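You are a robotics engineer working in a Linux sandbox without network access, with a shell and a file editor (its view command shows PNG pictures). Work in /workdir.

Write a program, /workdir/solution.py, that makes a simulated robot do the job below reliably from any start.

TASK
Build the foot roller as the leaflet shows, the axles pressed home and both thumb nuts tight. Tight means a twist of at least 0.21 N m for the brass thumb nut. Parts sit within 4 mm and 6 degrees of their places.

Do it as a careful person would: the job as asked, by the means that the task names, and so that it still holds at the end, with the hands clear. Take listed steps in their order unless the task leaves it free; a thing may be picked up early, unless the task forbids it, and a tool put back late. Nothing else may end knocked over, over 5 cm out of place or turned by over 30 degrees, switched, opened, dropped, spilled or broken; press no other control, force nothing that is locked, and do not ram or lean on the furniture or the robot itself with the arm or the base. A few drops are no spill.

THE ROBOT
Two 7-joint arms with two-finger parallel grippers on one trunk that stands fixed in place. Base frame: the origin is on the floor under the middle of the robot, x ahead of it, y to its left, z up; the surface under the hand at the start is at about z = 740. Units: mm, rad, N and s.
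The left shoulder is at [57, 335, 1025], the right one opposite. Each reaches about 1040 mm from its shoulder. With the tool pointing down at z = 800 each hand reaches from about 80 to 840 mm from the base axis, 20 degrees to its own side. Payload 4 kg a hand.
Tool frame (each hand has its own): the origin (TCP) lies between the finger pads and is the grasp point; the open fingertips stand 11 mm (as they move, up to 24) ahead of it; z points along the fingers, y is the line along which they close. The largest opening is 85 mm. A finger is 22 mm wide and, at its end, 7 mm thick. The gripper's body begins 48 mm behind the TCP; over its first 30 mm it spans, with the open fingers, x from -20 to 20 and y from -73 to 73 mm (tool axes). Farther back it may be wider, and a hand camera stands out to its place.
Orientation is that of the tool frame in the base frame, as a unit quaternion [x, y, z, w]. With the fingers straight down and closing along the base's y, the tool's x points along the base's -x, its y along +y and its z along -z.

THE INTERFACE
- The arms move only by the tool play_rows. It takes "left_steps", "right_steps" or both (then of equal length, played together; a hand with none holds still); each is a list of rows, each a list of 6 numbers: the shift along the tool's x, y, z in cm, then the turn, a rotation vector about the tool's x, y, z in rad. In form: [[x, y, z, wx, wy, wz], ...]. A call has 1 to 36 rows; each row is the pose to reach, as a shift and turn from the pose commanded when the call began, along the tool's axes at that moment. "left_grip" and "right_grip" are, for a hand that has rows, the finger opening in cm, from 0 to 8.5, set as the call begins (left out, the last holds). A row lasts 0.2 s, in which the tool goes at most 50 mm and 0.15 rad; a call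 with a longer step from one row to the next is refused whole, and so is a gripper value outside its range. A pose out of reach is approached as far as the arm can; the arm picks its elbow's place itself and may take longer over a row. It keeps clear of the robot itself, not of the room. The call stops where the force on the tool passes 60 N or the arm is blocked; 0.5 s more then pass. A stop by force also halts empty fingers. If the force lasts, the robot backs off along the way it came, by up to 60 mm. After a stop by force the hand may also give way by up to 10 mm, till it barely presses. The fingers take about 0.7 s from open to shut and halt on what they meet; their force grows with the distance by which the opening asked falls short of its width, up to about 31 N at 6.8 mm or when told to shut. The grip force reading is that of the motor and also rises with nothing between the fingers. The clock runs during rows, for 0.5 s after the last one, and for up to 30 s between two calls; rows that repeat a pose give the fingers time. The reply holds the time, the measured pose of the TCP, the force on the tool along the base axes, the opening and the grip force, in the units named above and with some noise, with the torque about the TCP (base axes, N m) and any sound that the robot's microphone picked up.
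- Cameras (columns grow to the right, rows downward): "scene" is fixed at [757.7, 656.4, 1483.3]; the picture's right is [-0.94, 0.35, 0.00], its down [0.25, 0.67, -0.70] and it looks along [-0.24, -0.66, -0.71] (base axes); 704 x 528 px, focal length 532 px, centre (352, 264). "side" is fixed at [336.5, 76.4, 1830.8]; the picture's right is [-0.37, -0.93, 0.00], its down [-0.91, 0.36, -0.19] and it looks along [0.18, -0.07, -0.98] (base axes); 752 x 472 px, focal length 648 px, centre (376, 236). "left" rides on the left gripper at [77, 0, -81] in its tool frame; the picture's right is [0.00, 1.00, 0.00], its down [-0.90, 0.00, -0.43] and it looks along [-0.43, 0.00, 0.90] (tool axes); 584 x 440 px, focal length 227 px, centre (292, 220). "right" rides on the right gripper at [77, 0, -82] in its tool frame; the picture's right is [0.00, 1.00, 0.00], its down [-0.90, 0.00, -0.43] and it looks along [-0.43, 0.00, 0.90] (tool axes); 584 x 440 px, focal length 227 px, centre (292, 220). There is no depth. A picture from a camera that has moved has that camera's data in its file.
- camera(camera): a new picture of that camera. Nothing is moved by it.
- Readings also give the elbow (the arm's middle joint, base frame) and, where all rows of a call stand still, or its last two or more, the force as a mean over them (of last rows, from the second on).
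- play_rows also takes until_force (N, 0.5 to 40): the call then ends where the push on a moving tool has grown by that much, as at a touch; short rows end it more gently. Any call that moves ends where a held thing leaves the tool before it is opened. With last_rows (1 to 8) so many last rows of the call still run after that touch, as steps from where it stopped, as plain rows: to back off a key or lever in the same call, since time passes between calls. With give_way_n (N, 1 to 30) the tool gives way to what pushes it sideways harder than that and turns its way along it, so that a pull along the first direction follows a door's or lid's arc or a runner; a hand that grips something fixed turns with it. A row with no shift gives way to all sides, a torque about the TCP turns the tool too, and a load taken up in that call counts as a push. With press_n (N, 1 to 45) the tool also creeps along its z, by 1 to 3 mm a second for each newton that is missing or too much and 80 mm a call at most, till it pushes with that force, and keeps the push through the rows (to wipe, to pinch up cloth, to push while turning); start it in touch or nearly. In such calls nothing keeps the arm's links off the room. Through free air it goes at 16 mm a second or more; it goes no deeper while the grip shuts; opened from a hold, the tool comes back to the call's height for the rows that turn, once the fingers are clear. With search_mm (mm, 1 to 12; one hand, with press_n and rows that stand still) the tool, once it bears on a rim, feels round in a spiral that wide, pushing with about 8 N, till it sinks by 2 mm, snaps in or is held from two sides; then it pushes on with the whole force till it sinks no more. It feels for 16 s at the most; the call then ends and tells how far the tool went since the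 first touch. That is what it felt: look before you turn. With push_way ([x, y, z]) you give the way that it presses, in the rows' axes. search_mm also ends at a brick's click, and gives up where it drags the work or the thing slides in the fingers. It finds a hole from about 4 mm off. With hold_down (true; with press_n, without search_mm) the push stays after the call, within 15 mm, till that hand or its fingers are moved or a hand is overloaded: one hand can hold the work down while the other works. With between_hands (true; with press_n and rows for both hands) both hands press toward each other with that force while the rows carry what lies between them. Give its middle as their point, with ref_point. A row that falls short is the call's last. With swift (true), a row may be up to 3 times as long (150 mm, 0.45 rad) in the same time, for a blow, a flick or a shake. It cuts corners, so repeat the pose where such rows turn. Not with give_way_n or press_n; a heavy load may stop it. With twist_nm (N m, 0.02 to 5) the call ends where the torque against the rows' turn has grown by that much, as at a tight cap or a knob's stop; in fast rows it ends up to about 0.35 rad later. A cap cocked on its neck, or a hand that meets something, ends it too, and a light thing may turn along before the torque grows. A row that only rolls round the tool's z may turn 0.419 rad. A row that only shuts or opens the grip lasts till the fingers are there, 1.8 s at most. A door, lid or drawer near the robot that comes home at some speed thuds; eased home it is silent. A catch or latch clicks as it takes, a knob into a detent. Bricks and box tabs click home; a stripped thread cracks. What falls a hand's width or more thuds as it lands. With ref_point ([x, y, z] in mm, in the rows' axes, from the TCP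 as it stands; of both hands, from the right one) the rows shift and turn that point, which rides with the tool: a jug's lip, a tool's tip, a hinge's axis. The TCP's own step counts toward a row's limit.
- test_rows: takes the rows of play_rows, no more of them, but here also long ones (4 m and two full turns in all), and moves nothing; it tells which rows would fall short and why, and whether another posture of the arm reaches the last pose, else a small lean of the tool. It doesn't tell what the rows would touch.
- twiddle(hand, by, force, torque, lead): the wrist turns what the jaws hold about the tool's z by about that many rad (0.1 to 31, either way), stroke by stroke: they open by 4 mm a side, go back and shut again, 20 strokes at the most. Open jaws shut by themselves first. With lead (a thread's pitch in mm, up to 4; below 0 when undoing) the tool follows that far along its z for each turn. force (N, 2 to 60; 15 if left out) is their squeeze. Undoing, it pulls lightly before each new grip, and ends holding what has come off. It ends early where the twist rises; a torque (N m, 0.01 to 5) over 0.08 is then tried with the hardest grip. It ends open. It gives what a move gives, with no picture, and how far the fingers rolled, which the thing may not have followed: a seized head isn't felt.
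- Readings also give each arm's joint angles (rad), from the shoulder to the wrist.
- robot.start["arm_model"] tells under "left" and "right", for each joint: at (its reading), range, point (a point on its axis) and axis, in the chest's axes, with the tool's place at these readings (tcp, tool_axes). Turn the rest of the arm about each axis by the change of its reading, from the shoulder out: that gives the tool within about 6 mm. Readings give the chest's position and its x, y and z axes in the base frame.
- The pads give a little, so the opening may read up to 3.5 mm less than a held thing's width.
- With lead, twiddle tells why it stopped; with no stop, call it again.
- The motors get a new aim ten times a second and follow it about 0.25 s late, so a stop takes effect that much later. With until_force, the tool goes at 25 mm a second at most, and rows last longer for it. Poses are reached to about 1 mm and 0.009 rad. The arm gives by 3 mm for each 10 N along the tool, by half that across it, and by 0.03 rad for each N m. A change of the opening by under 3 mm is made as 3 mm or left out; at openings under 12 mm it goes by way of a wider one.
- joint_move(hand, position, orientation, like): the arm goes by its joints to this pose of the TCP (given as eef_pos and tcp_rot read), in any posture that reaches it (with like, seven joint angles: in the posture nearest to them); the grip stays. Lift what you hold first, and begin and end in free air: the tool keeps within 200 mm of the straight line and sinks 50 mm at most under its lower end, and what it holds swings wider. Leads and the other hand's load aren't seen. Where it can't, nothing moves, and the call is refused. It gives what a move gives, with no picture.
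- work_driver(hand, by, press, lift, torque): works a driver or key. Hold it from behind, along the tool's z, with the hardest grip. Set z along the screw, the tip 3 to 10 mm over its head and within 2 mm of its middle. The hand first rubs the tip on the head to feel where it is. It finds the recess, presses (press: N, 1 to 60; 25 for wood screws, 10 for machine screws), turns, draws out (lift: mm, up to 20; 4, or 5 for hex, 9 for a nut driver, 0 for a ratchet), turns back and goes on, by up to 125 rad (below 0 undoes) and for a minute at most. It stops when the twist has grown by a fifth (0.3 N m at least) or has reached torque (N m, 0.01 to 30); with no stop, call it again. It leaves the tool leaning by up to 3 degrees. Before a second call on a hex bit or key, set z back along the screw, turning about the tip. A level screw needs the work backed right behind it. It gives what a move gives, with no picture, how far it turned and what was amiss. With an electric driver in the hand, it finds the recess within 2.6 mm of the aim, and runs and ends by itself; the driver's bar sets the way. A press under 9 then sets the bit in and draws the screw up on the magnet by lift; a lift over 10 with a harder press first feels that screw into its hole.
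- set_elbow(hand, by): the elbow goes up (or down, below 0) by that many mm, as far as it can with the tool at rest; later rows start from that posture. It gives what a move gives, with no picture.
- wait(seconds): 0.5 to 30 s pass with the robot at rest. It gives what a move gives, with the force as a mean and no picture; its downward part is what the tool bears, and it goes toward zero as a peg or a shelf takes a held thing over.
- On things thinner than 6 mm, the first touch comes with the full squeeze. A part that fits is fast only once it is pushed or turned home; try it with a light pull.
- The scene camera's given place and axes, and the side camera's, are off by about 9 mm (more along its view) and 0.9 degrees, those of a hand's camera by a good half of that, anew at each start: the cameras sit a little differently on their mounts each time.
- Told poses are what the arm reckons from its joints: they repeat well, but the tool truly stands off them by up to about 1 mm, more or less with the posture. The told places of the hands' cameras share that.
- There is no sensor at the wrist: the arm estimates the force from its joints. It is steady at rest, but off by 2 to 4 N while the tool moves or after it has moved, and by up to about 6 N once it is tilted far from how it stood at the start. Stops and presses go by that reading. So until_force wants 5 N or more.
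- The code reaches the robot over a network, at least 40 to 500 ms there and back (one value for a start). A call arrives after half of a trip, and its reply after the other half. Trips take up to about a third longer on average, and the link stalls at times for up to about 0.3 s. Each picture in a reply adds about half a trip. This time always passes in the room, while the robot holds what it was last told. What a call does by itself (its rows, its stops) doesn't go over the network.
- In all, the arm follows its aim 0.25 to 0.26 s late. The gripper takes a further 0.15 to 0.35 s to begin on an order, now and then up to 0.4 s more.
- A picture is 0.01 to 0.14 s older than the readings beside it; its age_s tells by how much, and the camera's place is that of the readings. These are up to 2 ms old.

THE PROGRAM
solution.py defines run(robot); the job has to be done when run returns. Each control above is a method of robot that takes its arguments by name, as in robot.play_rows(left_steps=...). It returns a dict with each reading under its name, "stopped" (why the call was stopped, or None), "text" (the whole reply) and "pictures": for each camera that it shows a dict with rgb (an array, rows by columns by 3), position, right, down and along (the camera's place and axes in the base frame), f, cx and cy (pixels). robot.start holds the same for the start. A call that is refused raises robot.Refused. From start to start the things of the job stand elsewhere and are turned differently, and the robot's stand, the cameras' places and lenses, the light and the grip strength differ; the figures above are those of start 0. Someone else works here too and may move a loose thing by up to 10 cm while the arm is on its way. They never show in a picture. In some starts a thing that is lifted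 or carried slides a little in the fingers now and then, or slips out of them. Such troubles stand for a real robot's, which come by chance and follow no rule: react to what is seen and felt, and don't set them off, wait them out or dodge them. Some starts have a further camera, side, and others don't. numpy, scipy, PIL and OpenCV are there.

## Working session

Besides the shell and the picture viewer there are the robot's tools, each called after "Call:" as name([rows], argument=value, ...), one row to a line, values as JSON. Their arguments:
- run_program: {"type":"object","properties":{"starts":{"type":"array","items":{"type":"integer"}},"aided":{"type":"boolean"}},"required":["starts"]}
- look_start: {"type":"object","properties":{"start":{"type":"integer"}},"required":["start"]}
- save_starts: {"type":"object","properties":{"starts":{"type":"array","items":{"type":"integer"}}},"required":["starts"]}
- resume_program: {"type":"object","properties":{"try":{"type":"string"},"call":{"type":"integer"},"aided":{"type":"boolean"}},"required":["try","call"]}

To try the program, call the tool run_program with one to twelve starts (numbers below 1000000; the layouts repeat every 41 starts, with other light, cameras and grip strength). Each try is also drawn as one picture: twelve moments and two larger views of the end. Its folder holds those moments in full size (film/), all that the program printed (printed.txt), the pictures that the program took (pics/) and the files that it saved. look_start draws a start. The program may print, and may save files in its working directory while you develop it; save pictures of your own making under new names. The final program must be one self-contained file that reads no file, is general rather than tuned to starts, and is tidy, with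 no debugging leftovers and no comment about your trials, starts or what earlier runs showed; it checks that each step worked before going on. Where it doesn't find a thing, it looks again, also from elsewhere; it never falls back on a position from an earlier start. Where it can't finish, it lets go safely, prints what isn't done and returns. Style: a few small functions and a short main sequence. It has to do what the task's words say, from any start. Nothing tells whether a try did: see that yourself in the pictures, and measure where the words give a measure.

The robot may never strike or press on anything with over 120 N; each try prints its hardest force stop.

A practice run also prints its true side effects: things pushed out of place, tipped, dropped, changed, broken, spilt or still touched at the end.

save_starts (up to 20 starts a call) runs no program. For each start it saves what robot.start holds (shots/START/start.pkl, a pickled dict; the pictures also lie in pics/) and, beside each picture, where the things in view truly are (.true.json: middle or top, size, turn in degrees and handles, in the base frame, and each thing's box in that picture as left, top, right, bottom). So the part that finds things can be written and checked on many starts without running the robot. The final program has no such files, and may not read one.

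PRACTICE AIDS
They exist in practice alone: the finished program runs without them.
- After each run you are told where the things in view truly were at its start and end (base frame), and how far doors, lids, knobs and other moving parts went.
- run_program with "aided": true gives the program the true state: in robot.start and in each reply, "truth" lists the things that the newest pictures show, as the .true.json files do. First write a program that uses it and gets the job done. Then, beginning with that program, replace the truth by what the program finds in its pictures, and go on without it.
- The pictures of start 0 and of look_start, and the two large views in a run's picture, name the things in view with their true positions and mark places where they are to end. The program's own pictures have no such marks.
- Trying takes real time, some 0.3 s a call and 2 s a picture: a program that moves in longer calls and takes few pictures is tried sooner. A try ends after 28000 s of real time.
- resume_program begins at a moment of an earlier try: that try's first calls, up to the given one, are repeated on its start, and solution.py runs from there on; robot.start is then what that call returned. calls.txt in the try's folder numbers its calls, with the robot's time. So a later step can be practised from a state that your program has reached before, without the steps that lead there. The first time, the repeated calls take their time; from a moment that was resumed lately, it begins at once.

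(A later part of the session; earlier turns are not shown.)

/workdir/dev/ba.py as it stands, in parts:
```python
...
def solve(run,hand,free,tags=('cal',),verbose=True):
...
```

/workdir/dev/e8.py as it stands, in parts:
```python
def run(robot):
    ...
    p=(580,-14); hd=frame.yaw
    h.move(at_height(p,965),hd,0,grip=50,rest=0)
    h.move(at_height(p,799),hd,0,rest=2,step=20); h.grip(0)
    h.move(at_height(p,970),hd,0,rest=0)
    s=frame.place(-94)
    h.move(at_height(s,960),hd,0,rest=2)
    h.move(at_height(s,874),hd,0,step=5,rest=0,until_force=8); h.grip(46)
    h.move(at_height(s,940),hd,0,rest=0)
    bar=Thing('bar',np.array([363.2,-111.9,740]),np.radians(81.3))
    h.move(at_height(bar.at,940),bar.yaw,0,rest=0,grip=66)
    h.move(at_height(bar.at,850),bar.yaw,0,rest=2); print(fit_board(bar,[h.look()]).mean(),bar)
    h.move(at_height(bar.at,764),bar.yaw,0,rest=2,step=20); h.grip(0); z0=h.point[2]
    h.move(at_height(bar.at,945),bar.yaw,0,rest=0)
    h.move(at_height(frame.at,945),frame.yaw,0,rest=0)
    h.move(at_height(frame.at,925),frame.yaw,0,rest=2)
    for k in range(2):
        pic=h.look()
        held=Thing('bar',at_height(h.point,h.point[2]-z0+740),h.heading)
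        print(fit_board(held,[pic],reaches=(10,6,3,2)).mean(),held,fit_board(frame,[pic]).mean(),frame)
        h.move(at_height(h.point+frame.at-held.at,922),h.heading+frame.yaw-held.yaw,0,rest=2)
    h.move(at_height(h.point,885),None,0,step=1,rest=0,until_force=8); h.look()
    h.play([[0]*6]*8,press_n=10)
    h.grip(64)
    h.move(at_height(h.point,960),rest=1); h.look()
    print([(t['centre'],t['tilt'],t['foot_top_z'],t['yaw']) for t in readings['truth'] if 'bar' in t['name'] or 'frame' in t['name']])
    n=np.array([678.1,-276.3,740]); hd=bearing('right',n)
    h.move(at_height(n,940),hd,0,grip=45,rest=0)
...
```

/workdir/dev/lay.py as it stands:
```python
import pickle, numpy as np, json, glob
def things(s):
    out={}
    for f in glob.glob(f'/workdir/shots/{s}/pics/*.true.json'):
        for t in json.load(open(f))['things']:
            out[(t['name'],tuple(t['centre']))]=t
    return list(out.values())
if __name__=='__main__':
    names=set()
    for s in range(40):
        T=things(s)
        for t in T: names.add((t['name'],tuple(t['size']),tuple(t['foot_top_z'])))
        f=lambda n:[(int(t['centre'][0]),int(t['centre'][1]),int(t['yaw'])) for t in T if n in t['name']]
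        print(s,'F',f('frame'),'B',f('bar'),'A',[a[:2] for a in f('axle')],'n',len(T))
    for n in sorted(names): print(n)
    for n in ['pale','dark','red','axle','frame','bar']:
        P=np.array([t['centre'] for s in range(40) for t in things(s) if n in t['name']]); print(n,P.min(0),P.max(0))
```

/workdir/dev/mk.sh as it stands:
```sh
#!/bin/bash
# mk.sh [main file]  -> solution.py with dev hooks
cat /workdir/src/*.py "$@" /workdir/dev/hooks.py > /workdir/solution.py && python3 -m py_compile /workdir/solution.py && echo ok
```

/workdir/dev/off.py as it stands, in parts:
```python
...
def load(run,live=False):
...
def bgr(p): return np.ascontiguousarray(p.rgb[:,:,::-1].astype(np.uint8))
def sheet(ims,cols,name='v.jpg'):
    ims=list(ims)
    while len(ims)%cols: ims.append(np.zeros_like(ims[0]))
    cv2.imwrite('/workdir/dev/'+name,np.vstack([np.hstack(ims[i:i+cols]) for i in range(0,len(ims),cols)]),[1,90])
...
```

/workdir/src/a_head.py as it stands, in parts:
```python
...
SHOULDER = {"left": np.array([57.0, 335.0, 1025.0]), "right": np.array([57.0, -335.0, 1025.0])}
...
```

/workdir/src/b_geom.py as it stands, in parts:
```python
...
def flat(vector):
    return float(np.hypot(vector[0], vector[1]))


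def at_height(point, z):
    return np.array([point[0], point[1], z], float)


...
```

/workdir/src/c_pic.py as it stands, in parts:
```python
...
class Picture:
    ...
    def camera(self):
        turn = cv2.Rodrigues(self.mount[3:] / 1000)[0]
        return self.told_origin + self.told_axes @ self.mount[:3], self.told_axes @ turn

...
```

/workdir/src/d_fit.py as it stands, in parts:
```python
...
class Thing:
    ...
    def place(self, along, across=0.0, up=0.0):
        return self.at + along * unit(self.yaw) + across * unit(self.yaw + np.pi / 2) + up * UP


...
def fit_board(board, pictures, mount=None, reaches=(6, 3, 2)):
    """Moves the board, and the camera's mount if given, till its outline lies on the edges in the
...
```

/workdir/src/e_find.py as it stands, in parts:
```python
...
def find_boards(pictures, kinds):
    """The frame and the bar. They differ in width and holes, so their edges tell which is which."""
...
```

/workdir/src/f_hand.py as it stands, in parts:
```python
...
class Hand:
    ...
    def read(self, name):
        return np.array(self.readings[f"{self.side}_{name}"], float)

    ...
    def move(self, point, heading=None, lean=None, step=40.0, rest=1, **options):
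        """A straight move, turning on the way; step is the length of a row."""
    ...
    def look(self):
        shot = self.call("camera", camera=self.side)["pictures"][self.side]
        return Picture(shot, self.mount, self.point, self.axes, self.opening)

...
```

```bash
cd /workdir && cat runs/010_start0/log.txt | cut -c1-330 | tail -36; cat runs/010_start0/printed.txt | head -8
```

```text
4 t496.6 r  {} p[579.9, -14.4, 970.2] h1.270 l0.003 F[1.8, -0.5, 0.8] T[-0.09, 0.41, 0.04] o35.1 g31.0 {}
5 t498.7 r  {} p[460.7, -89.3, 959.4] h1.270 l0.000 F[1.6, 0.3, -0.9] T[0.0, 0.46, -0.02] o35.1 g30.5 {}
6 t503.2 r  {'until_force': 8} p[461.1, -88.4, 873.8] h1.270 l0.000 F[1.5, -0.4, 0.8] T[-0.15, 0.18, 0.18] o35.1 g30.5 {}
7 t504.7 r grip {'right_grip': 4.6} p[461.0, -88.5, 874.0] h1.270 l0.000 F[1.5, -0.4, 1.1] T[-0.16, 0.18, 0.19] o46.0 g0.1 {}
8 t505.9 r  {} p[460.6, -88.8, 940.6] h1.280 l0.003 F[1.3, -0.3, -0.8] T[0.0, 0.49, 0.16] o46.0 g0.0 {}
9 t507.4 r  {'right_grip': 6.6} p[363.2, -112.4, 940.3] h1.415 l0.000 F[0.7, 0.0, 0.9] T[-0.12, 0.17, 0.09] o66.0 g0.1 {}
10 t509.3 r  {} p[362.6, -111.5, 849.7] h1.418 l-0.005 F[0.2, 0.7, -0.1] T[-0.19, 0.11, 0.32] o66.0 g0.2 {}
11 look #0
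12 t512.3 r  {} p[363.5, -111.8, 763.8] h1.424 l0.002 F[0.0, -0.2, 2.2] T[-0.17, 0.27, 0.19] o66.0 g0.1 {}
13 t514.5 r grip {'right_grip': 0.0} p[363.7, -111.7, 764.0] h1.424 l0.002 F[0.1, -0.9, 2.9] T[-0.08, 0.33, 0.27] o52.0 g30.8 {}
14 t516.4 r  {} p[362.7, -111.7, 944.9] h1.415 l-0.000 F[2.2, 0.8, -1.2] T[-0.25, 0.16, 0.0] o52.0 g29.8 {}
15 t518.5 r  {} p[488.9, 1.7, 945.1] h1.273 l0.001 F[0.1, -0.2, 1.0] T[-0.09, 0.1, 0.06] o52.0 g30.1 {}
16 t520.0 r  {} p[488.2, 1.2, 925.8] h1.273 l0.001 F[0.2, -1.4, -0.6] T[0.14, 0.21, -0.02] o52.0 g30.9 {}
17 look #1
18 t522.2 r  {} p[494.0, -4.7, 922.1] h1.187 l0.001 F[0.2, -0.2, -0.5] T[-0.18, 0.06, 0.03] o52.0 g30.6 {}
19 look #2
20 t524.6 r  {} p[494.0, -9.5, 922.0] h0.923 l-0.005 F[1.6, 1.4, 0.3] T[-0.28, 0.25, 0.11] o52.0 g30.7 {}
21 t529.1 r  {'until_force': 8} p[494.2, -9.3, 909.5] h0.923 l-0.004 F[1.0, 0.8, 2.7] T[-0.28, 0.22, 0.09] o52.0 g30.7 {'stopped': "stopped in row 18 (right hand): the force on the tool changed by as much as was asked; the commanded pose now lies on the row's line, as far along as the tool got", 'stopped in row 18 (right hand)':
22 look #3
23 t532.2 r _run_code {'press_n': 10} p[494.4, -9.1, 909.5] h0.922 l-0.002 F[-0.1, -0.6, 8.1] T[-0.13, 0.26, 0.08] o52.0 g30.5 {}
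24 t534.1 r grip {'right_grip': 6.4} p[494.4, -9.1, 909.4] h0.923 l-0.002 F[1.6, 0.3, 0.8] T[-0.05, 0.22, 0.07] o64.7 g0.0 {}
25 t535.5 r  {} p[494.1, -9.2, 955.7] h0.922 l-0.002 F[1.3, 0.2, 1.7] T[-0.11, 0.29, -0.16] o64.7 g0.0 {}
26 look #4
27 t538.8 r  {'right_grip': 4.5} p[677.6, -277.6, 940.0] h0.088 l0.000 F[0.7, 0.7, 0.0] T[-0.17, 0.43, 0.14] o44.7 g0.0 {}
28 t540.8 r  {} p[678.3, -276.3, 799.7] h0.100 l0.008 F[0.6, -0.7, -0.8] T[-0.04, 0.16, 0.03] o44.7 g0.0 {}
29 look #5
30 t543.5 r  {} p[678.5, -276.7, 766.4] h0.090 l0.000 F[0.0, -0.7, 1.7] T[-0.14, 0.1, 0.12] o44.7 g0.0 {}
31 t545.6 r grip {'right_grip': 0.0} p[678.5, -276.6, 766.5] h0.090 l0.000 F[-0.3, 0.1, 2.3] T[-0.24, 0.04, 0.16] o26.8 g31.3 {}
32 t547.5 r  {} p[678.3, -275.8, 940.3] h0.090 l-0.006 F[1.5, -0.8, -0.6] T[-0.11, 0.4, 0.01] o26.8 g31.0 {}
33 t550.7 r  {} p[436.8, -85.3, 939.2] h0.590 l0.001 F[1.2, -1.2, -0.6] T[0.23, 0.36, 0.0] o26.8 g30.5 {}
34 t552.3 r  {} p[436.4, -83.5, 926.6] h0.582 l-0.003 F[1.6, -1.0, 0.6] T[0.05, 0.43, 0.05] o26.8 g30.9 {}
35 look #6
36 t558.8 r  {'until_force': 6} p[436.9, -83.5, 905.8] h0.582 l0.004 F[1.1, 0.1, -1.6] T[-0.05, 0.31, 0.17] o26.8 g30.4 {}
37 look #7
38 t584.5 r _run_code/_run_module_as_main {'by': 31, 'lead': 1.0, 'torque': 0.3} p[436.5, -83.0, 902.1] h0.066 l0.006 F[2.9, -2.2, -0.2] T[0.12, 0.61, 0.22] o0.0 g18.5 {'stopped': 'the grip shut on nothing', 'heard': 'thud', 'fingers rolled': 3.665, 'strokes': 2}
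39 look #8
0.9632352941176471 Thing(kind='bar', at=array([ 363.20779835, -111.63243972,  740.        ]), yaw=np.float64(1.418871485547796))
0.5220588235294118 Thing(kind='bar', at=array([488.16767036,   0.90918098, 901.8       ]), yaw=np.float64(1.2683901800827462)) 0.0625 Thing(kind='frame', at=array([493.8629356 ,  -4.57828525, 740.        ]), yaw=np.float64(1.1758693145129633))
0.4411764705882353 Thing(kind='bar', at=array([494.22221929,  -4.62810496, 898.1       ]), yaw=np.float64(1.17262870091397)) 0.05357142857142857 Thing(kind='frame', at=array([494.71857771,  -9.45167445, 740.        ]), yaw=np.float64(0.9103697675806548))
[([488.0, 2.0, 817.0], 0, [740.0, 895.0], -107.0), ([589.0, -71.0, 757.0], 157, [740.0, 775.0], 61.0)]
{'stopped': 'the grip shut on nothing', 'clock': 584.5, 'heard': 'thud', 'fingers rolled': 3.665, 'strokes': 2}
```

```bash
cd /workdir && sed -i 's/,held,fit_board(frame,\[pic\]).mean(),frame)/,held)/' dev/e8.py && sed -i 's/    h.move(at_height(s,940),hd,0,rest=0)\n    bar/XX/' dev/e8.py && python3 - <<'E'
s=open('dev/e8.py').read()
s=s.replace("    bar=Thing('bar',np.array([363.2","    h.move(at_height(frame.at,950),hd,0,rest=2); print(fit_board(Thing('frame',frame.at,frame.yaw),[h.look()]).mean())\n    bar=Thing('bar',np.array([363.2")
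open('dev/e8.py','w').write(s)
E
dev/mk.sh dev/e8.py
```

```text
ok
```

Call:
resume_program(try="009_start0", call=252, aided=true)

```text
start 0: the program ran to its end; ended at 749 s after 46 calls; force stops 0; side effects: none; picture: runs/011_start0/film.png
truly, at the start (base frame, mm): foot roller frame middle [487.0, 1.0, 817.0], turned -107.0 degrees; wooden side bar middle [363.0, -111.0, 748.0], turned 81.0 degrees; pale ribbed roller middle [609.0, 52.0, 767.0], turned -127.0 degrees; pale ribbed roller middle [502.0, 328.0, 767.0], turned 54.0 degrees; pale ribbed roller middle [673.0, 326.0, 767.0], turned 53.0 degrees; pale ribbed roller middle [609.0, 229.0, 767.0], turned -156.0 degrees; dark knobbed roller middle [466.0, 186.0, 767.0], turned 87.0 degrees; dark knobbed roller middle [513.0, 254.0, 767.0], turned -154.0 degrees; dark knobbed roller middle [701.0, 84.0, 767.0], turned -153.0 degrees; dark knobbed roller middle [603.0, 145.0, 767.0], turned 145.0 degrees; red fluted roller middle [569.0, -152.0, 758.0], turned -162.0 degrees; red fluted roller middle [348.0, -344.0, 758.0], turned -153.0 degrees; red fluted roller middle [411.0, -243.0, 758.0], turned -20.0 degrees; steel axle middle [591.0, -322.0, 812.0], turned 172.0 degrees; steel axle middle [585.0, -372.0, 812.0], turned 172.0 degrees; steel axle middle [578.0, -421.0, 812.0], turned 172.0 degrees
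truly, at the end (base frame, mm): foot roller frame middle [497.0, -2.0, 817.0], turned -113.0 degrees; wooden side bar middle [497.0, -2.0, 875.0], turned 67.0 degrees; pale ribbed roller middle [534.0, 85.0, 785.0], turned -56.0 degrees; pale ribbed roller middle [461.0, -88.0, 785.0], turned -60.0 degrees; pale ribbed roller middle [534.0, 85.0, 839.0], turned 103.0 degrees; dark knobbed roller middle [479.0, -44.0, 785.0], turned 2.0 degrees; dark knobbed roller middle [515.0, 42.0, 785.0], turned 101.0 degrees; dark knobbed roller middle [479.0, -45.0, 839.0], turned 114.0 degrees; dark knobbed roller middle [516.0, 42.0, 839.0], turned 52.0 degrees; red fluted roller middle [497.0, -1.0, 776.0], turned -104.0 degrees; red fluted roller middle [497.0, -2.0, 812.0], turned -74.0 degrees; steel axle middle [516.0, 42.0, 813.0], turned -127.0 degrees; steel axle middle [479.0, -45.0, 813.0], turned -149.0 degrees; brass thumb nut middle [600.0, -99.0, 746.0], turned 102.0 degrees; brass thumb nut middle [460.0, -88.0, 889.0], turned -127.0 degrees
0.5178571428571429
0.9779411764705882 Thing(kind='bar', at=array([ 363.29286346, -111.85335683,  740.        ]), yaw=np.float64(1.4190587181911016))
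0.5220588235294118 Thing(kind='bar', at=array([488.82500092,   1.53283216, 901.1       ]), yaw=np.float64(1.2730353248999886))
0.47794117647058826 Thing(kind='bar', at=array([488.75380684,   1.75310731, 897.5       ]), yaw=np.float64(1.2735992394878155))
[([488.0, 1.0, 817.0], 0, [740.0, 895.0], -107.0), ([488.0, 1.0, 875.0], 0, [867.0, 883.0], 73.0)]
{'stopped': None, 'clock': 630.7, 'fingers rolled': 16.232, 'strokes': 6}
{'stopped': None, 'clock': 691.9, 'fingers rolled': 12.566, 'strokes': 5}
{'stopped': 'the twist at the wrist rose to the torque asked for', 'clock': 748.2, 'fingers rolled': 9.128, 'strokes': 5}
```

```bash
cd /workdir && cat runs/011_start0/log.txt | cut -c1-330 | tail -30 | sed 's/stopped in row.*/STOP/'; python3 -c "
import sys; sys.path.insert(0,'dev')
from off import *
P,m=load('011_start0')
print(len(P))
sheet([bgr(p) for p in P[:12]],3)
"
```

```text
17 t521.0 r  {} p[488.6, 1.1, 945.4] h1.273 l0.002 F[-0.5, 0.1, 0.0] T[-0.22, -0.06, 0.12] o52.0 g30.7 {}
18 t522.5 r  {} p[488.6, 0.3, 925.4] h1.273 l0.002 F[2.4, -1.4, -0.8] T[0.0, 0.26, 0.05] o52.0 g30.6 {}
19 look #2
20 t524.6 r  {} p[488.1, 0.5, 921.8] h1.273 l0.002 F[1.3, -1.1, -1.1] T[0.02, 0.16, 0.11] o52.0 g30.7 {}
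21 look #3
22 t526.6 r  {} p[488.0, -0.1, 922.5] h1.273 l0.002 F[1.4, 0.5, -0.9] T[-0.17, 0.34, 0.11] o52.0 g30.6 {}
23 t531.4 r  {'until_force': 8} p[487.9, -0.5, 903.6] h1.273 l0.002 F[0.0, 0.6, 1.9] T[-0.32, -0.02, 0.21] o52.0 g30.8 {}
24 t536.0 r  {'until_force': 8} p[488.2, -0.2, 891.7] h1.273 l-0.001 F[2.2, -1.0, 2.4] T[0.04, 0.41, 0.06] o52.0 g31.3 {'stopped': "STOP
25 look #4
26 t539.1 r _run_code {'press_n': 10} p[488.1, -0.3, 891.7] h1.273 l-0.002 F[1.9, -0.6, 9.9] T[-0.08, 0.42, 0.05] o52.0 g30.8 {}
27 t541.5 r grip {'right_grip': 6.4} p[488.0, -0.4, 891.7] h1.273 l-0.002 F[2.2, -0.3, 1.9] T[-0.01, 0.4, 0.07] o64.7 g0.0 {}
28 t542.9 r  {} p[487.7, -0.8, 954.8] h1.273 l0.000 F[0.8, 0.0, 2.4] T[-0.19, 0.22, -0.01] o64.7 g0.0 {}
29 look #5
30 t546.5 r  {'right_grip': 4.5} p[677.5, -276.6, 940.3] h0.090 l0.000 F[0.9, 1.4, 1.7] T[-0.21, 0.26, 0.05] o44.7 g0.1 {}
31 t548.5 r  {} p[677.1, -277.1, 799.5] h0.094 l-0.002 F[0.1, -0.9, 2.4] T[0.1, 0.1, 0.16] o44.7 g0.1 {}
32 look #6
33 t551.1 r  {} p[678.4, -276.1, 765.9] h0.096 l-0.002 F[1.7, -0.7, -0.4] T[0.02, 0.31, 0.09] o44.7 g0.0 {}
34 t553.3 r grip {'right_grip': 0.0} p[678.2, -276.5, 766.2] h0.096 l0.000 F[2.1, -1.7, 0.4] T[0.17, 0.29, 0.03] o26.8 g31.0 {}
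35 t555.1 r  {} p[677.8, -275.5, 940.2] h0.096 l-0.004 F[2.1, -1.7, 0.3] T[0.05, 0.4, 0.17] o26.8 g30.8 {}
36 t557.6 r  {} p[462.1, -88.8, 939.4] h0.547 l0.003 F[1.1, -1.2, 0.2] T[-0.03, 0.2, 0.29] o26.8 g30.4 {}
37 t559.2 r  {} p[460.5, -88.5, 927.7] h0.547 l0.001 F[1.9, -0.3, -2.2] T[-0.05, 0.37, 0.13] o26.8 g30.6 {}
38 look #7
39 t563.4 r  {'until_force': 6} p[460.8, -88.3, 915.1] h0.547 l-0.001 F[1.0, 1.6, 0.6] T[-0.53, 0.17, 0.17] o26.8 g31.1 {'stopped': "STOP
40 look #8
41 t630.7 r _run_code/_run_module_as_main {'by': 31, 'lead': 1.0, 'torque': 0.3} p[460.3, -88.1, 912.8] h-3.120 l-0.002 F[1.4, 0.0, 0.4] T[0.12, 0.23, 0.17] o40.8 g0.1 {'fingers rolled': 16.232, 'strokes': 6}
42 look #9
43 t691.9 r _run_code/_run_module_as_main {'by': 31, 'lead': 1.0, 'torque': 0.3} p[459.8, -88.5, 909.6] h-3.118 l0.006 F[1.2, 0.0, 1.0] T[-0.23, 0.4, 0.03] o40.8 g0.0 {'fingers rolled': 12.566, 'strokes': 5}
44 look #10
45 t748.2 r _run_code/_run_module_as_main {'by': 31, 'lead': 1.0, 'torque': 0.3} p[459.8, -88.6, 908.8] h-2.211 l-0.001 F[2.1, -0.4, -0.4] T[-0.05, 0.41, 0.0] o40.8 g0.1 {'stopped': 'the twist at the wrist rose to the torque asked for', 'fingers rolled': 9.128, 'strokes': 5}
46 look #11
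12
```

View /workdir/dev/v.jpg

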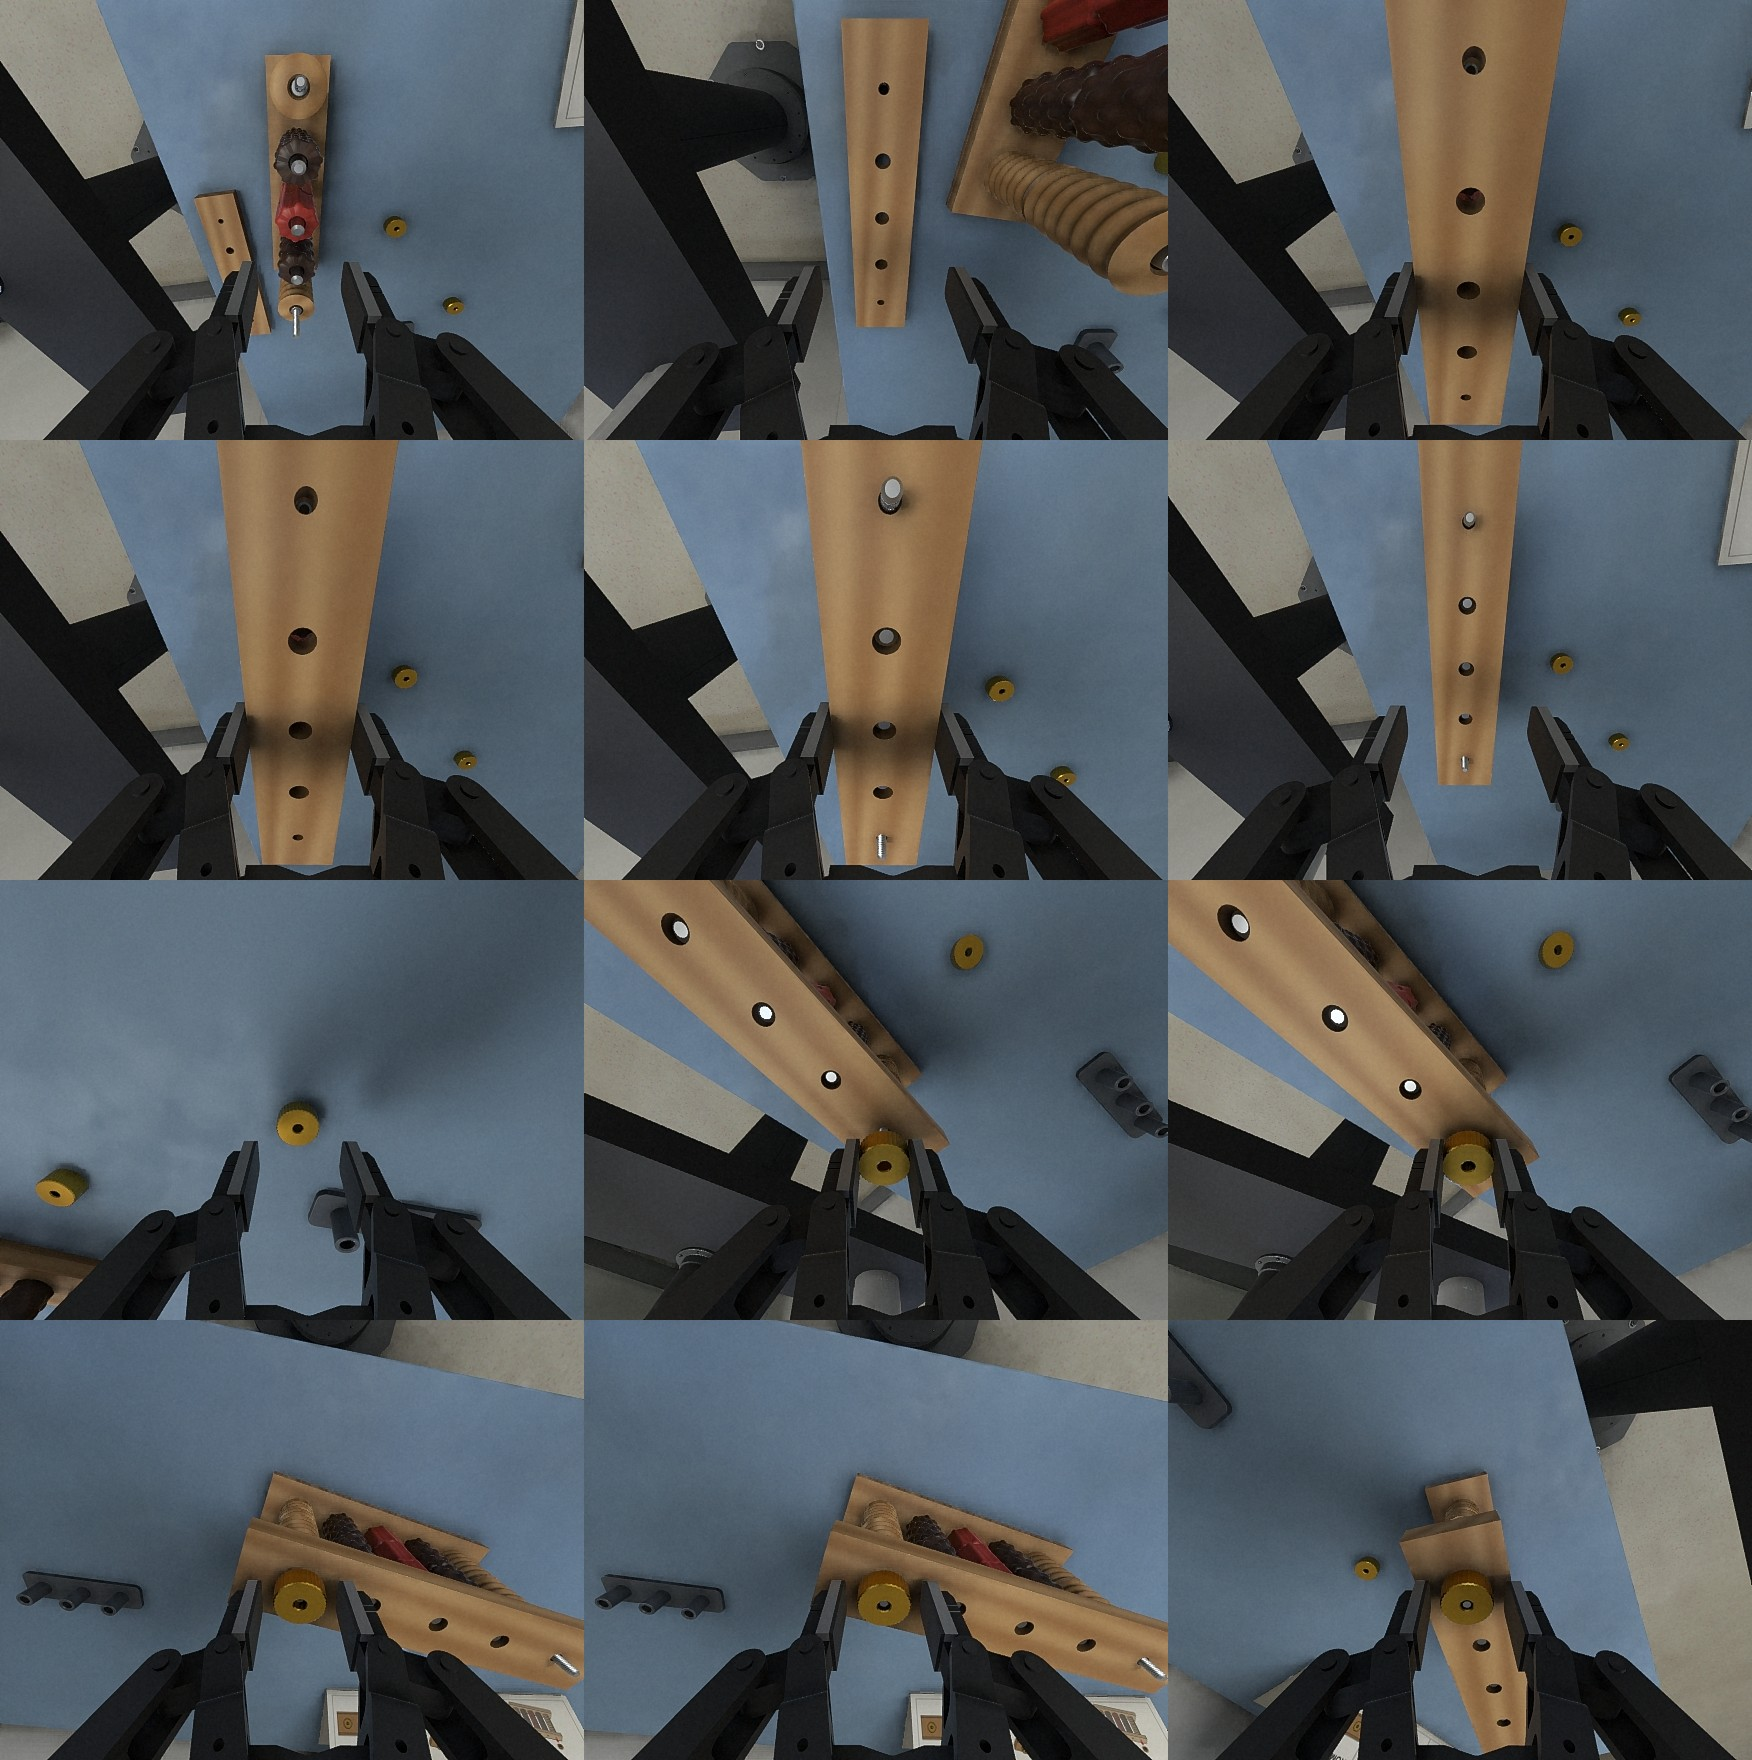

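```bash
cd /workdir && ls -l --time-style=full-iso runs/011_start0 runs/011_start0/pics | awk '{print $7,$9}' | grep -v json | tail -40; python3 -c "
import pickle
R=pickle.load(open('runs/011_start0/rec.pkl','rb'))
for r in R[5:]: print(r['clock'],[(t['name'][:12],t['centre'],t['size'],t['yaw'],t['foot_top_z']) for t in r['truth'] if 'nut' in t['name'] or 'frame' in t['name']])
"; ps aux --sort=-%cpu | head -5
```

```text
 
 
00:00:00.000000000 calls.txt
14:06:17.133735476 film
00:00:00.000000000 film.png
14:05:41.640649883 log.txt
14:05:41.626125522 pics
14:05:39.581890350 printed.txt
14:05:41.640472413 rec.pkl
13:41:19.454546417 solution.py
 
 
 
00:00:00.000000000 307_right.png
00:00:00.000000000 311_right.png
00:00:00.000000000 317_right.png
00:00:00.000000000 319_right.png
00:00:00.000000000 323_right.png
00:00:00.000000000 328_right.png
00:00:00.000000000 331_right.png
00:00:00.000000000 337_right.png
00:00:00.000000000 339_right.png
00:00:00.000000000 342_right.png
00:00:00.000000000 345_right.png
00:00:00.000000000 348_right.png
542.9 [('foot roller ', [488.0, 1.0, 817.0], [260.0, 64.0, 155.0], -107.0, [740.0, 895.0])]
548.5 [('foot roller ', [488.0, 1.0, 817.0], [260.0, 64.0, 155.0], -107.0, [740.0, 895.0])]
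559.2 [('foot roller ', [488.0, 1.0, 817.0], [260.0, 64.0, 155.0], -107.0, [740.0, 895.0])]
563.4 [('foot roller ', [488.0, 2.0, 817.0], [260.0, 64.0, 155.0], -107.0, [740.0, 895.0])]
630.7 [('foot roller ', [488.0, 2.0, 817.0], [260.0, 64.0, 155.0], -107.0, [740.0, 895.0])]
691.9 [('foot roller ', [488.0, 2.0, 817.0], [260.0, 64.0, 155.0], -107.0, [740.0, 895.0])]
748.2 [('foot roller ', [497.0, -2.0, 817.0], [260.0, 64.0, 155.0], -113.0, [740.0, 895.0])]
USER       PID %CPU %MEM    VSZ   RSS TTY      STAT START   TIME COMMAND
root         1  0.2  0.3  64900 13004 ?        S<Ll 11:26   0:22 /process_api --firecracker-init --addr 0.0.0.0:2024 --max-ws-buffer-size 32768 --block-local-connections --log-vsock-port 5002 --control-vsock-port 5001 --listen-vsock-port 2024 --tcp-readiness-only --auth-required
root      1303  0.0  0.0      0     0 ?        I    12:01   0:00 [kworker/0:2-virtio_vsock]
root      2162  0.0  0.0      0     0 ?        I    12:48   0:00 [kworker/1:2-cgroup_pidlist_destroy]
```

```bash
cd /workdir && for r in runs/00[6-9]* runs/01*; do echo $r $(stat -c %y $r/solution.py | cut -c12-19) $(stat -c %y $r/log.txt | cut -c12-19) $(stat -c %y $r/film | cut -c12-19) $(tail -1 $r/calls.txt); done; cat runs/011_start0/calls.txt | tail -8;  cat runs/011_start0/calls.txt | sed -n 250,256p
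```

```text
runs/006_start0 12:15:54 12:21:22 89 166.4 s play_rows
runs/006_start10 12:15:52 12:19:49 63 116.2 s wait
runs/006_start13 12:15:54 12:21:38 89 176.2 s play_rows
runs/006_start3 12:16:32 12:22:01 89 168.1 s play_rows
runs/006_start34 12:16:35 12:20:07 66 101.6 s wait
runs/006_start6 12:15:54 12:17:35 22 40.9 s wait
runs/007_start1 12:30:39 12:33:57 12:34:09 53 102.7 s play_rows
runs/007_start2 12:29:59 12:33:14 12:33:26 53 96.0 s set_elbow
runs/007_start29 12:30:01 12:33:18 12:33:32 52 98.0 s play_rows
runs/007_start34 12:29:59 12:33:14 12:33:27 54 95.1 s set_elbow
runs/007_start6 12:30:42 12:34:06 12:34:17 51 104.3 s play_rows
runs/007_start9 12:30:01 12:33:13 12:33:26 52 92.2 s play_rows
runs/008_start0 12:52:21 12:58:41 12:59:06 85 179.0 s play_rows
runs/009_start0 13:00:39 13:18:48 13:19:30 252 486.0 s play_rows
runs/010_start0 13:21:02 13:39:31 13:40:27 291 584.9 s camera
runs/011_start0 13:41:19 14:05:41 14:06:17 298 748.5 s camera
291 563.4 s play_rows
292 563.8 s camera
293 630.7 s twiddle
294 631.0 s camera
295 691.9 s twiddle
296 692.4 s camera
297 748.2 s twiddle
298 748.5 s camera
250 481.4 s camera
251 482.9 s play_rows
252 486.0 s play_rows
253 489.3 s play_rows
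254 492.4 s play_rows
255 494.6 s play_rows
256 496.6 s play_rowsstat: cannot statx 'runs/006_start0/log.txt': No such file or directory
stat: cannot statx 'runs/006_start10/log.txt': No such file or directory
stat: cannot statx 'runs/006_start13/log.txt': No such file or directory
stat: cannot statx 'runs/006_start3/log.txt': No such file or directory
stat: cannot statx 'runs/006_start34/log.txt': No such file or directory
stat: cannot statx 'runs/006_start6/log.txt': No such file or directory
```

```bash
cd /workdir && python3 - <<'E'
import sys; sys.path.insert(0,'dev')
from off import *
for s in range(40):
    T=truth_of(s); g=lambda n:[t for t in T if n in t['name']]
    if not g('frame'): print(s,'no frame'); continue
    f=g('frame')[0]; F=Thing('frame',at_height(f['centre'],740),np.radians(f['yaw']))
    d=lambda p,side:int(flat(np.array(p)-SHOULDER[side]))
    b=g('bar')
    out=f"{s:2d} F({F.at[0]:.0f},{F.at[1]:.0f},{f['yaw']%180:.0f}) L{[d(F.place(k*94),'left') for k in(-1,1)]} R{[d(F.place(k*94),'right') for k in(-1,1)]}"
    out+=f" ax R{max([d(t['centre'],'right') for t in g('axle')]+[0])} L{max([d(t['centre'],'left') for t in g('axle')]+[0])}"
    if b: out+=f" bar L{d(b[0]['centre'],'left')} R{d(b[0]['centre'],'right')}"
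    rs=g('ed roller'); 
    out+=f" n{len(rs)} far {sorted([min(d(t['centre'],'left'),d(t['centre'],'right')) for t in rs])[-2:]} Lonly {sum(d(t['centre'],'right')>850 for t in rs)} Ronly {sum(d(t['centre'],'left')>850 for t in rs)}"
    print(out)
E
```

```text
 0 F(487,1,73) L[518, 584] R[625, 471] ax R534 L918 bar L540 R379 n11 far [620, 691] Lonly 1 Ronly 0
 1 F(749,177,149) L[799, 621] R[900, 829] ax R721 L802 bar L398 R605 n11 far [608, 612] Lonly 4 Ronly 0
 2 F(692,-220,14) L[900, 793] R[739, 551] ax R593 L948 bar L486 R523 n11 far [603, 634] Lonly 0 Ronly 2
 3 F(572,29,84) L[566, 644] R[696, 573] ax R665 L903 bar L481 R552 n11 far [659, 727] Lonly 2 Ronly 0
 4 F(573,-46,104) L[572, 716] R[622, 573] ax R630 L869 bar L451 R567 n11 far [647, 700] Lonly 2 Ronly 0
 5 F(572,-89,72) L[706, 638] R[510, 639] ax R561 L928 bar L584 R464 n11 far [711, 753] Lonly 2 Ronly 2
 6 F(505,201,102) L[430, 519] R[760, 644] ax R668 L757 bar L338 R576 n11 far [563, 574] Lonly 3 Ronly 0
 7 F(557,-2,85) L[563, 653] R[663, 546] ax R558 L893 bar L460 R553 n11 far [713, 719] Lonly 1 Ronly 0
 8 F(540,-2,59) L[602, 590] R[502, 673] ax R523 L842 bar L449 R542 n11 far [674, 676] Lonly 2 Ronly 1
 9 F(531,-311,80) L[739, 868] R[503, 462] ax R540 L955 bar L533 R467 n11 far [623, 634] Lonly 1 Ronly 1
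10 F(603,-171,165) L[828, 662] R[651, 492] ax R494 L886 bar L435 R517 n11 far [635, 686] Lonly 0 Ronly 1
11 F(442,-62,39) L[569, 552] R[565, 378] ax R493 L873 bar L764 R280 n11 far [486, 580] Lonly 1 Ronly 0
12 F(603,58,76) L[639, 598] R[604, 746] ax R579 L874 bar L446 R630 n11 far [664, 707] Lonly 5 Ronly 1
13 F(636,-141,90) L[693, 812] R[646, 587] ax R608 L981 bar L594 R548 n11 far [685, 717] Lonly 1 Ronly 3
14 F(493,-98,71) L[579, 660] R[569, 431] ax R508 L869 bar L480 R503 n11 far [673, 686] Lonly 3 Ronly 0
15 F(438,2,90) L[572, 449] R[451, 575] ax R518 L792 bar L394 R495 n11 far [512, 568] Lonly 2 Ronly 0
16 F(514,283,80) L[475, 463] R[853, 685] ax R695 L850 bar L568 R517 n11 far [644, 708] Lonly 6 Ronly 0
17 F(600,-152,67) L[765, 704] R[515, 639] ax R528 L979 bar L633 R493 n11 far [696, 769] Lonly 0 Ronly 3
18 F(604,39,111) L[553, 696] R[690, 647] ax R576 L868 bar L480 R509 n11 far [561, 574] Lonly 2 Ronly 0
19 F(505,34,99) L[480, 607] R[633, 538] ax R572 L862 bar L520 R432 n11 far [683, 743] Lonly 2 Ronly 1
20 F(510,76,88) L[485, 571] R[680, 550] ax R596 L816 bar L354 R647 n11 far [645, 661] Lonly 3 Ronly 1
21 F(511,13,147) L[650, 462] R[609, 547] ax R534 L938 bar L724 R451 n11 far [711, 754] Lonly 2 Ronly 2
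22 F(527,-196,168) L[786, 636] R[574, 409] ax R634 L897 bar L556 R583 n11 far [716, 812] Lonly 3 Ronly 1
23 F(455,-69,64) L[604, 543] R[400, 561] ax R498 L852 bar L444 R405 n11 far [562, 598] Lonly 0 Ronly 0
24 F(625,-101,7) L[785, 652] R[705, 524] ax R603 L866 bar L440 R486 n11 far [639, 670] Lonly 1 Ronly 0
25 F(611,-86,87) L[647, 752] R[655, 570] ax R595 L951 bar L593 R459 n11 far [731, 778] Lonly 4 Ronly 2
26 F(552,-40,75) L[592, 662] R[646, 513] ax R586 L856 bar L587 R397 n11 far [675, 678] Lonly 3 Ronly 0
27 F(614,-236,134) L[703, 891] R[519, 623] ax R531 L978 bar L550 R448 n11 far [728, 736] Lonly 0 Ronly 1
28 F(631,-240,4) L[754, 876] R[488, 675] ax R499 L890 bar L549 R357 n11 far [599, 640] Lonly 2 Ronly 0
29 F(712,89,179) L[788, 611] R[859, 704] ax R668 L825 bar L448 R511 n11 far [622, 686] Lonly 4 Ronly 0
30 F(709,-232,172) L[944, 786] R[750, 570] ax R637 L1017 bar L661 R567 n11 far [650, 709] Lonly 0 Ronly 2
31 F(699,134,179) L[583, 763] R[722, 871] ax R655 L800 bar L359 R705 n11 far [660, 794] Lonly 4 Ronly 1
32 F(559,89,100) L[509, 619] R[709, 615] ax R673 L872 bar L381 R625 n11 far [607, 690] Lonly 3 Ronly 0
33 F(565,-85,98) L[593, 731] R[602, 544] ax R669 L991 bar L593 R467 n11 far [680, 811] Lonly 0 Ronly 2
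34 F(377,-76,88) L[452, 596] R[478, 357] ax R471 L882 bar L472 R342 n11 far [517, 563] Lonly 0 Ronly 0
35 F(493,-36,92) L[639, 513] R[484, 584] ax R585 L827 bar L411 R453 n11 far [615, 630] Lonly 1 Ronly 0
36 F(721,2,6) L[823, 665] R[833, 657] ax R586 L858 bar L517 R504 n11 far [588, 631] Lonly 1 Ronly 1
37 F(630,-76,26) L[754, 665] R[722, 534] ax R532 L879 bar L532 R344 n11 far [480, 596] Lonly 0 Ronly 1
38 F(489,-5,89) L[498, 611] R[606, 490] ax R546 L900 bar L506 R453 n11 far [578, 635] Lonly 0 Ronly 0
39 F(566,-128,101) L[615, 765] R[575, 539] ax R692 L1037 bar L697 R418 n11 far [673, 713] Lonly 0 Ronly 2
```

View /workdir/dev/maps0.jpg

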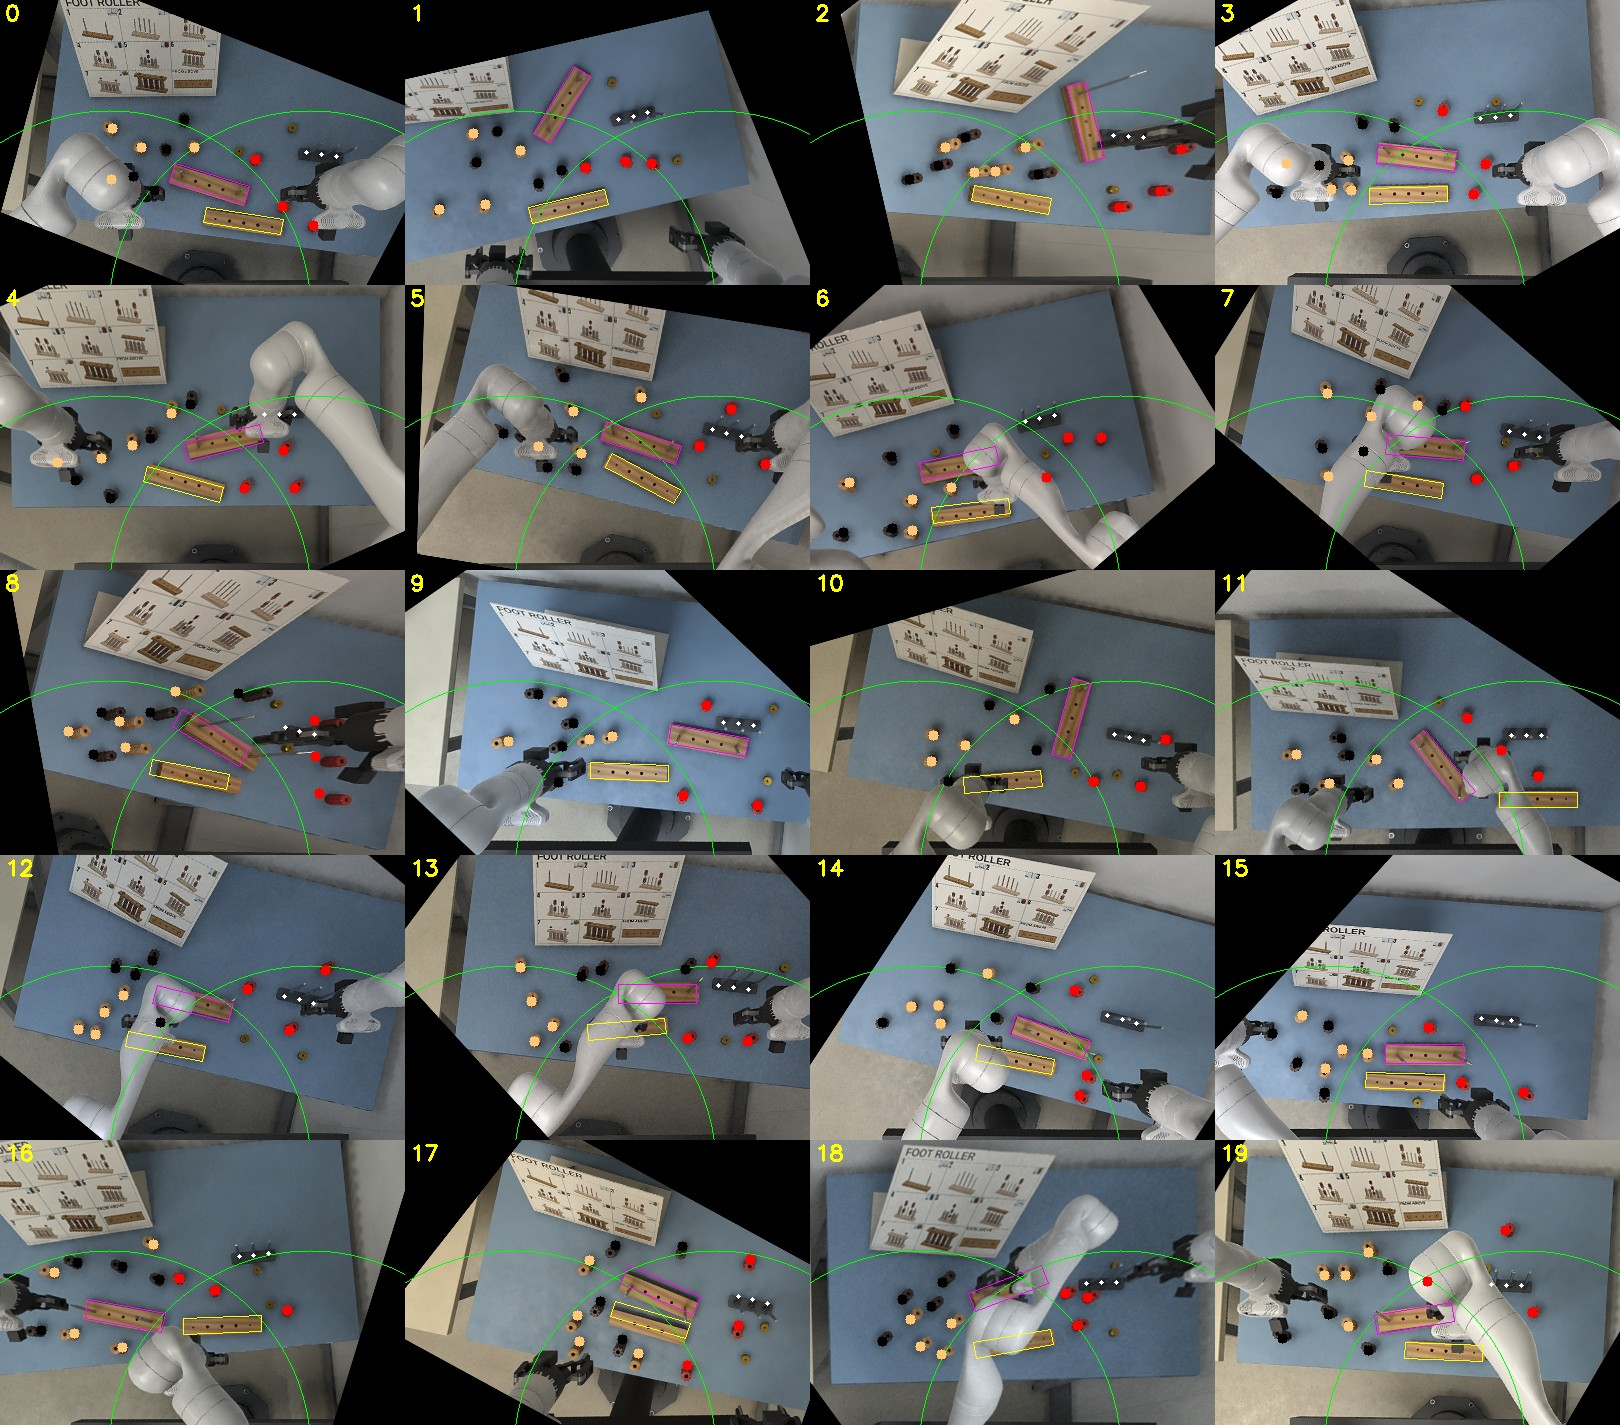

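```bash
cd /workdir && cat >> dev/off.py <<'E'
def calibrated(s):
    """survey pictures of run 007 with calibrated mounts (cached)"""
    P,m=load(f'007_start{s}'); f=f'/workdir/dev/cal{s}.pkl'
    if not os.path.exists(f):
        B=find_boards(P[:4]+P[10:14],['frame','bar'])
        for side,o in (('left',0),('right',10)):
            b=min(B,key=lambda b:flat(b.at-SHOULDER[side])); c=Thing(b.kind,b.at,b.yaw)
            fit_board(c,P[o:o+10],m[side],reaches=(16,10,6,3,2,2))
        pickle.dump(m,open(f,'wb'))
        P,m=load(f'007_start{s}')
    for k,v in pickle.load(open(f,'rb')).items(): m[k][:]=v
    return P
def ray(p,px):
    og,ax=p.camera(); d=ax@np.r_[(np.array(px,float)-p.middle)/p.focal,1]; return og,d/np.linalg.norm(d)
def meet(*rays):
    A=sum(np.eye(3)-np.outer(d,d) for o,d in rays); return np.linalg.solve(A,sum((np.eye(3)-np.outer(d,d))@o for o,d in rays))
E
python3 - <<'E'
import sys; sys.path.insert(0,'dev')
from off import *
for s in (1,2,6,9,29,34): P=calibrated(s)
P=calibrated(34)
sheet([bgr(P[i]) for i in (0,1,2,3,7,10,11,12,13)],3)
E
```

```text
(no output)
```

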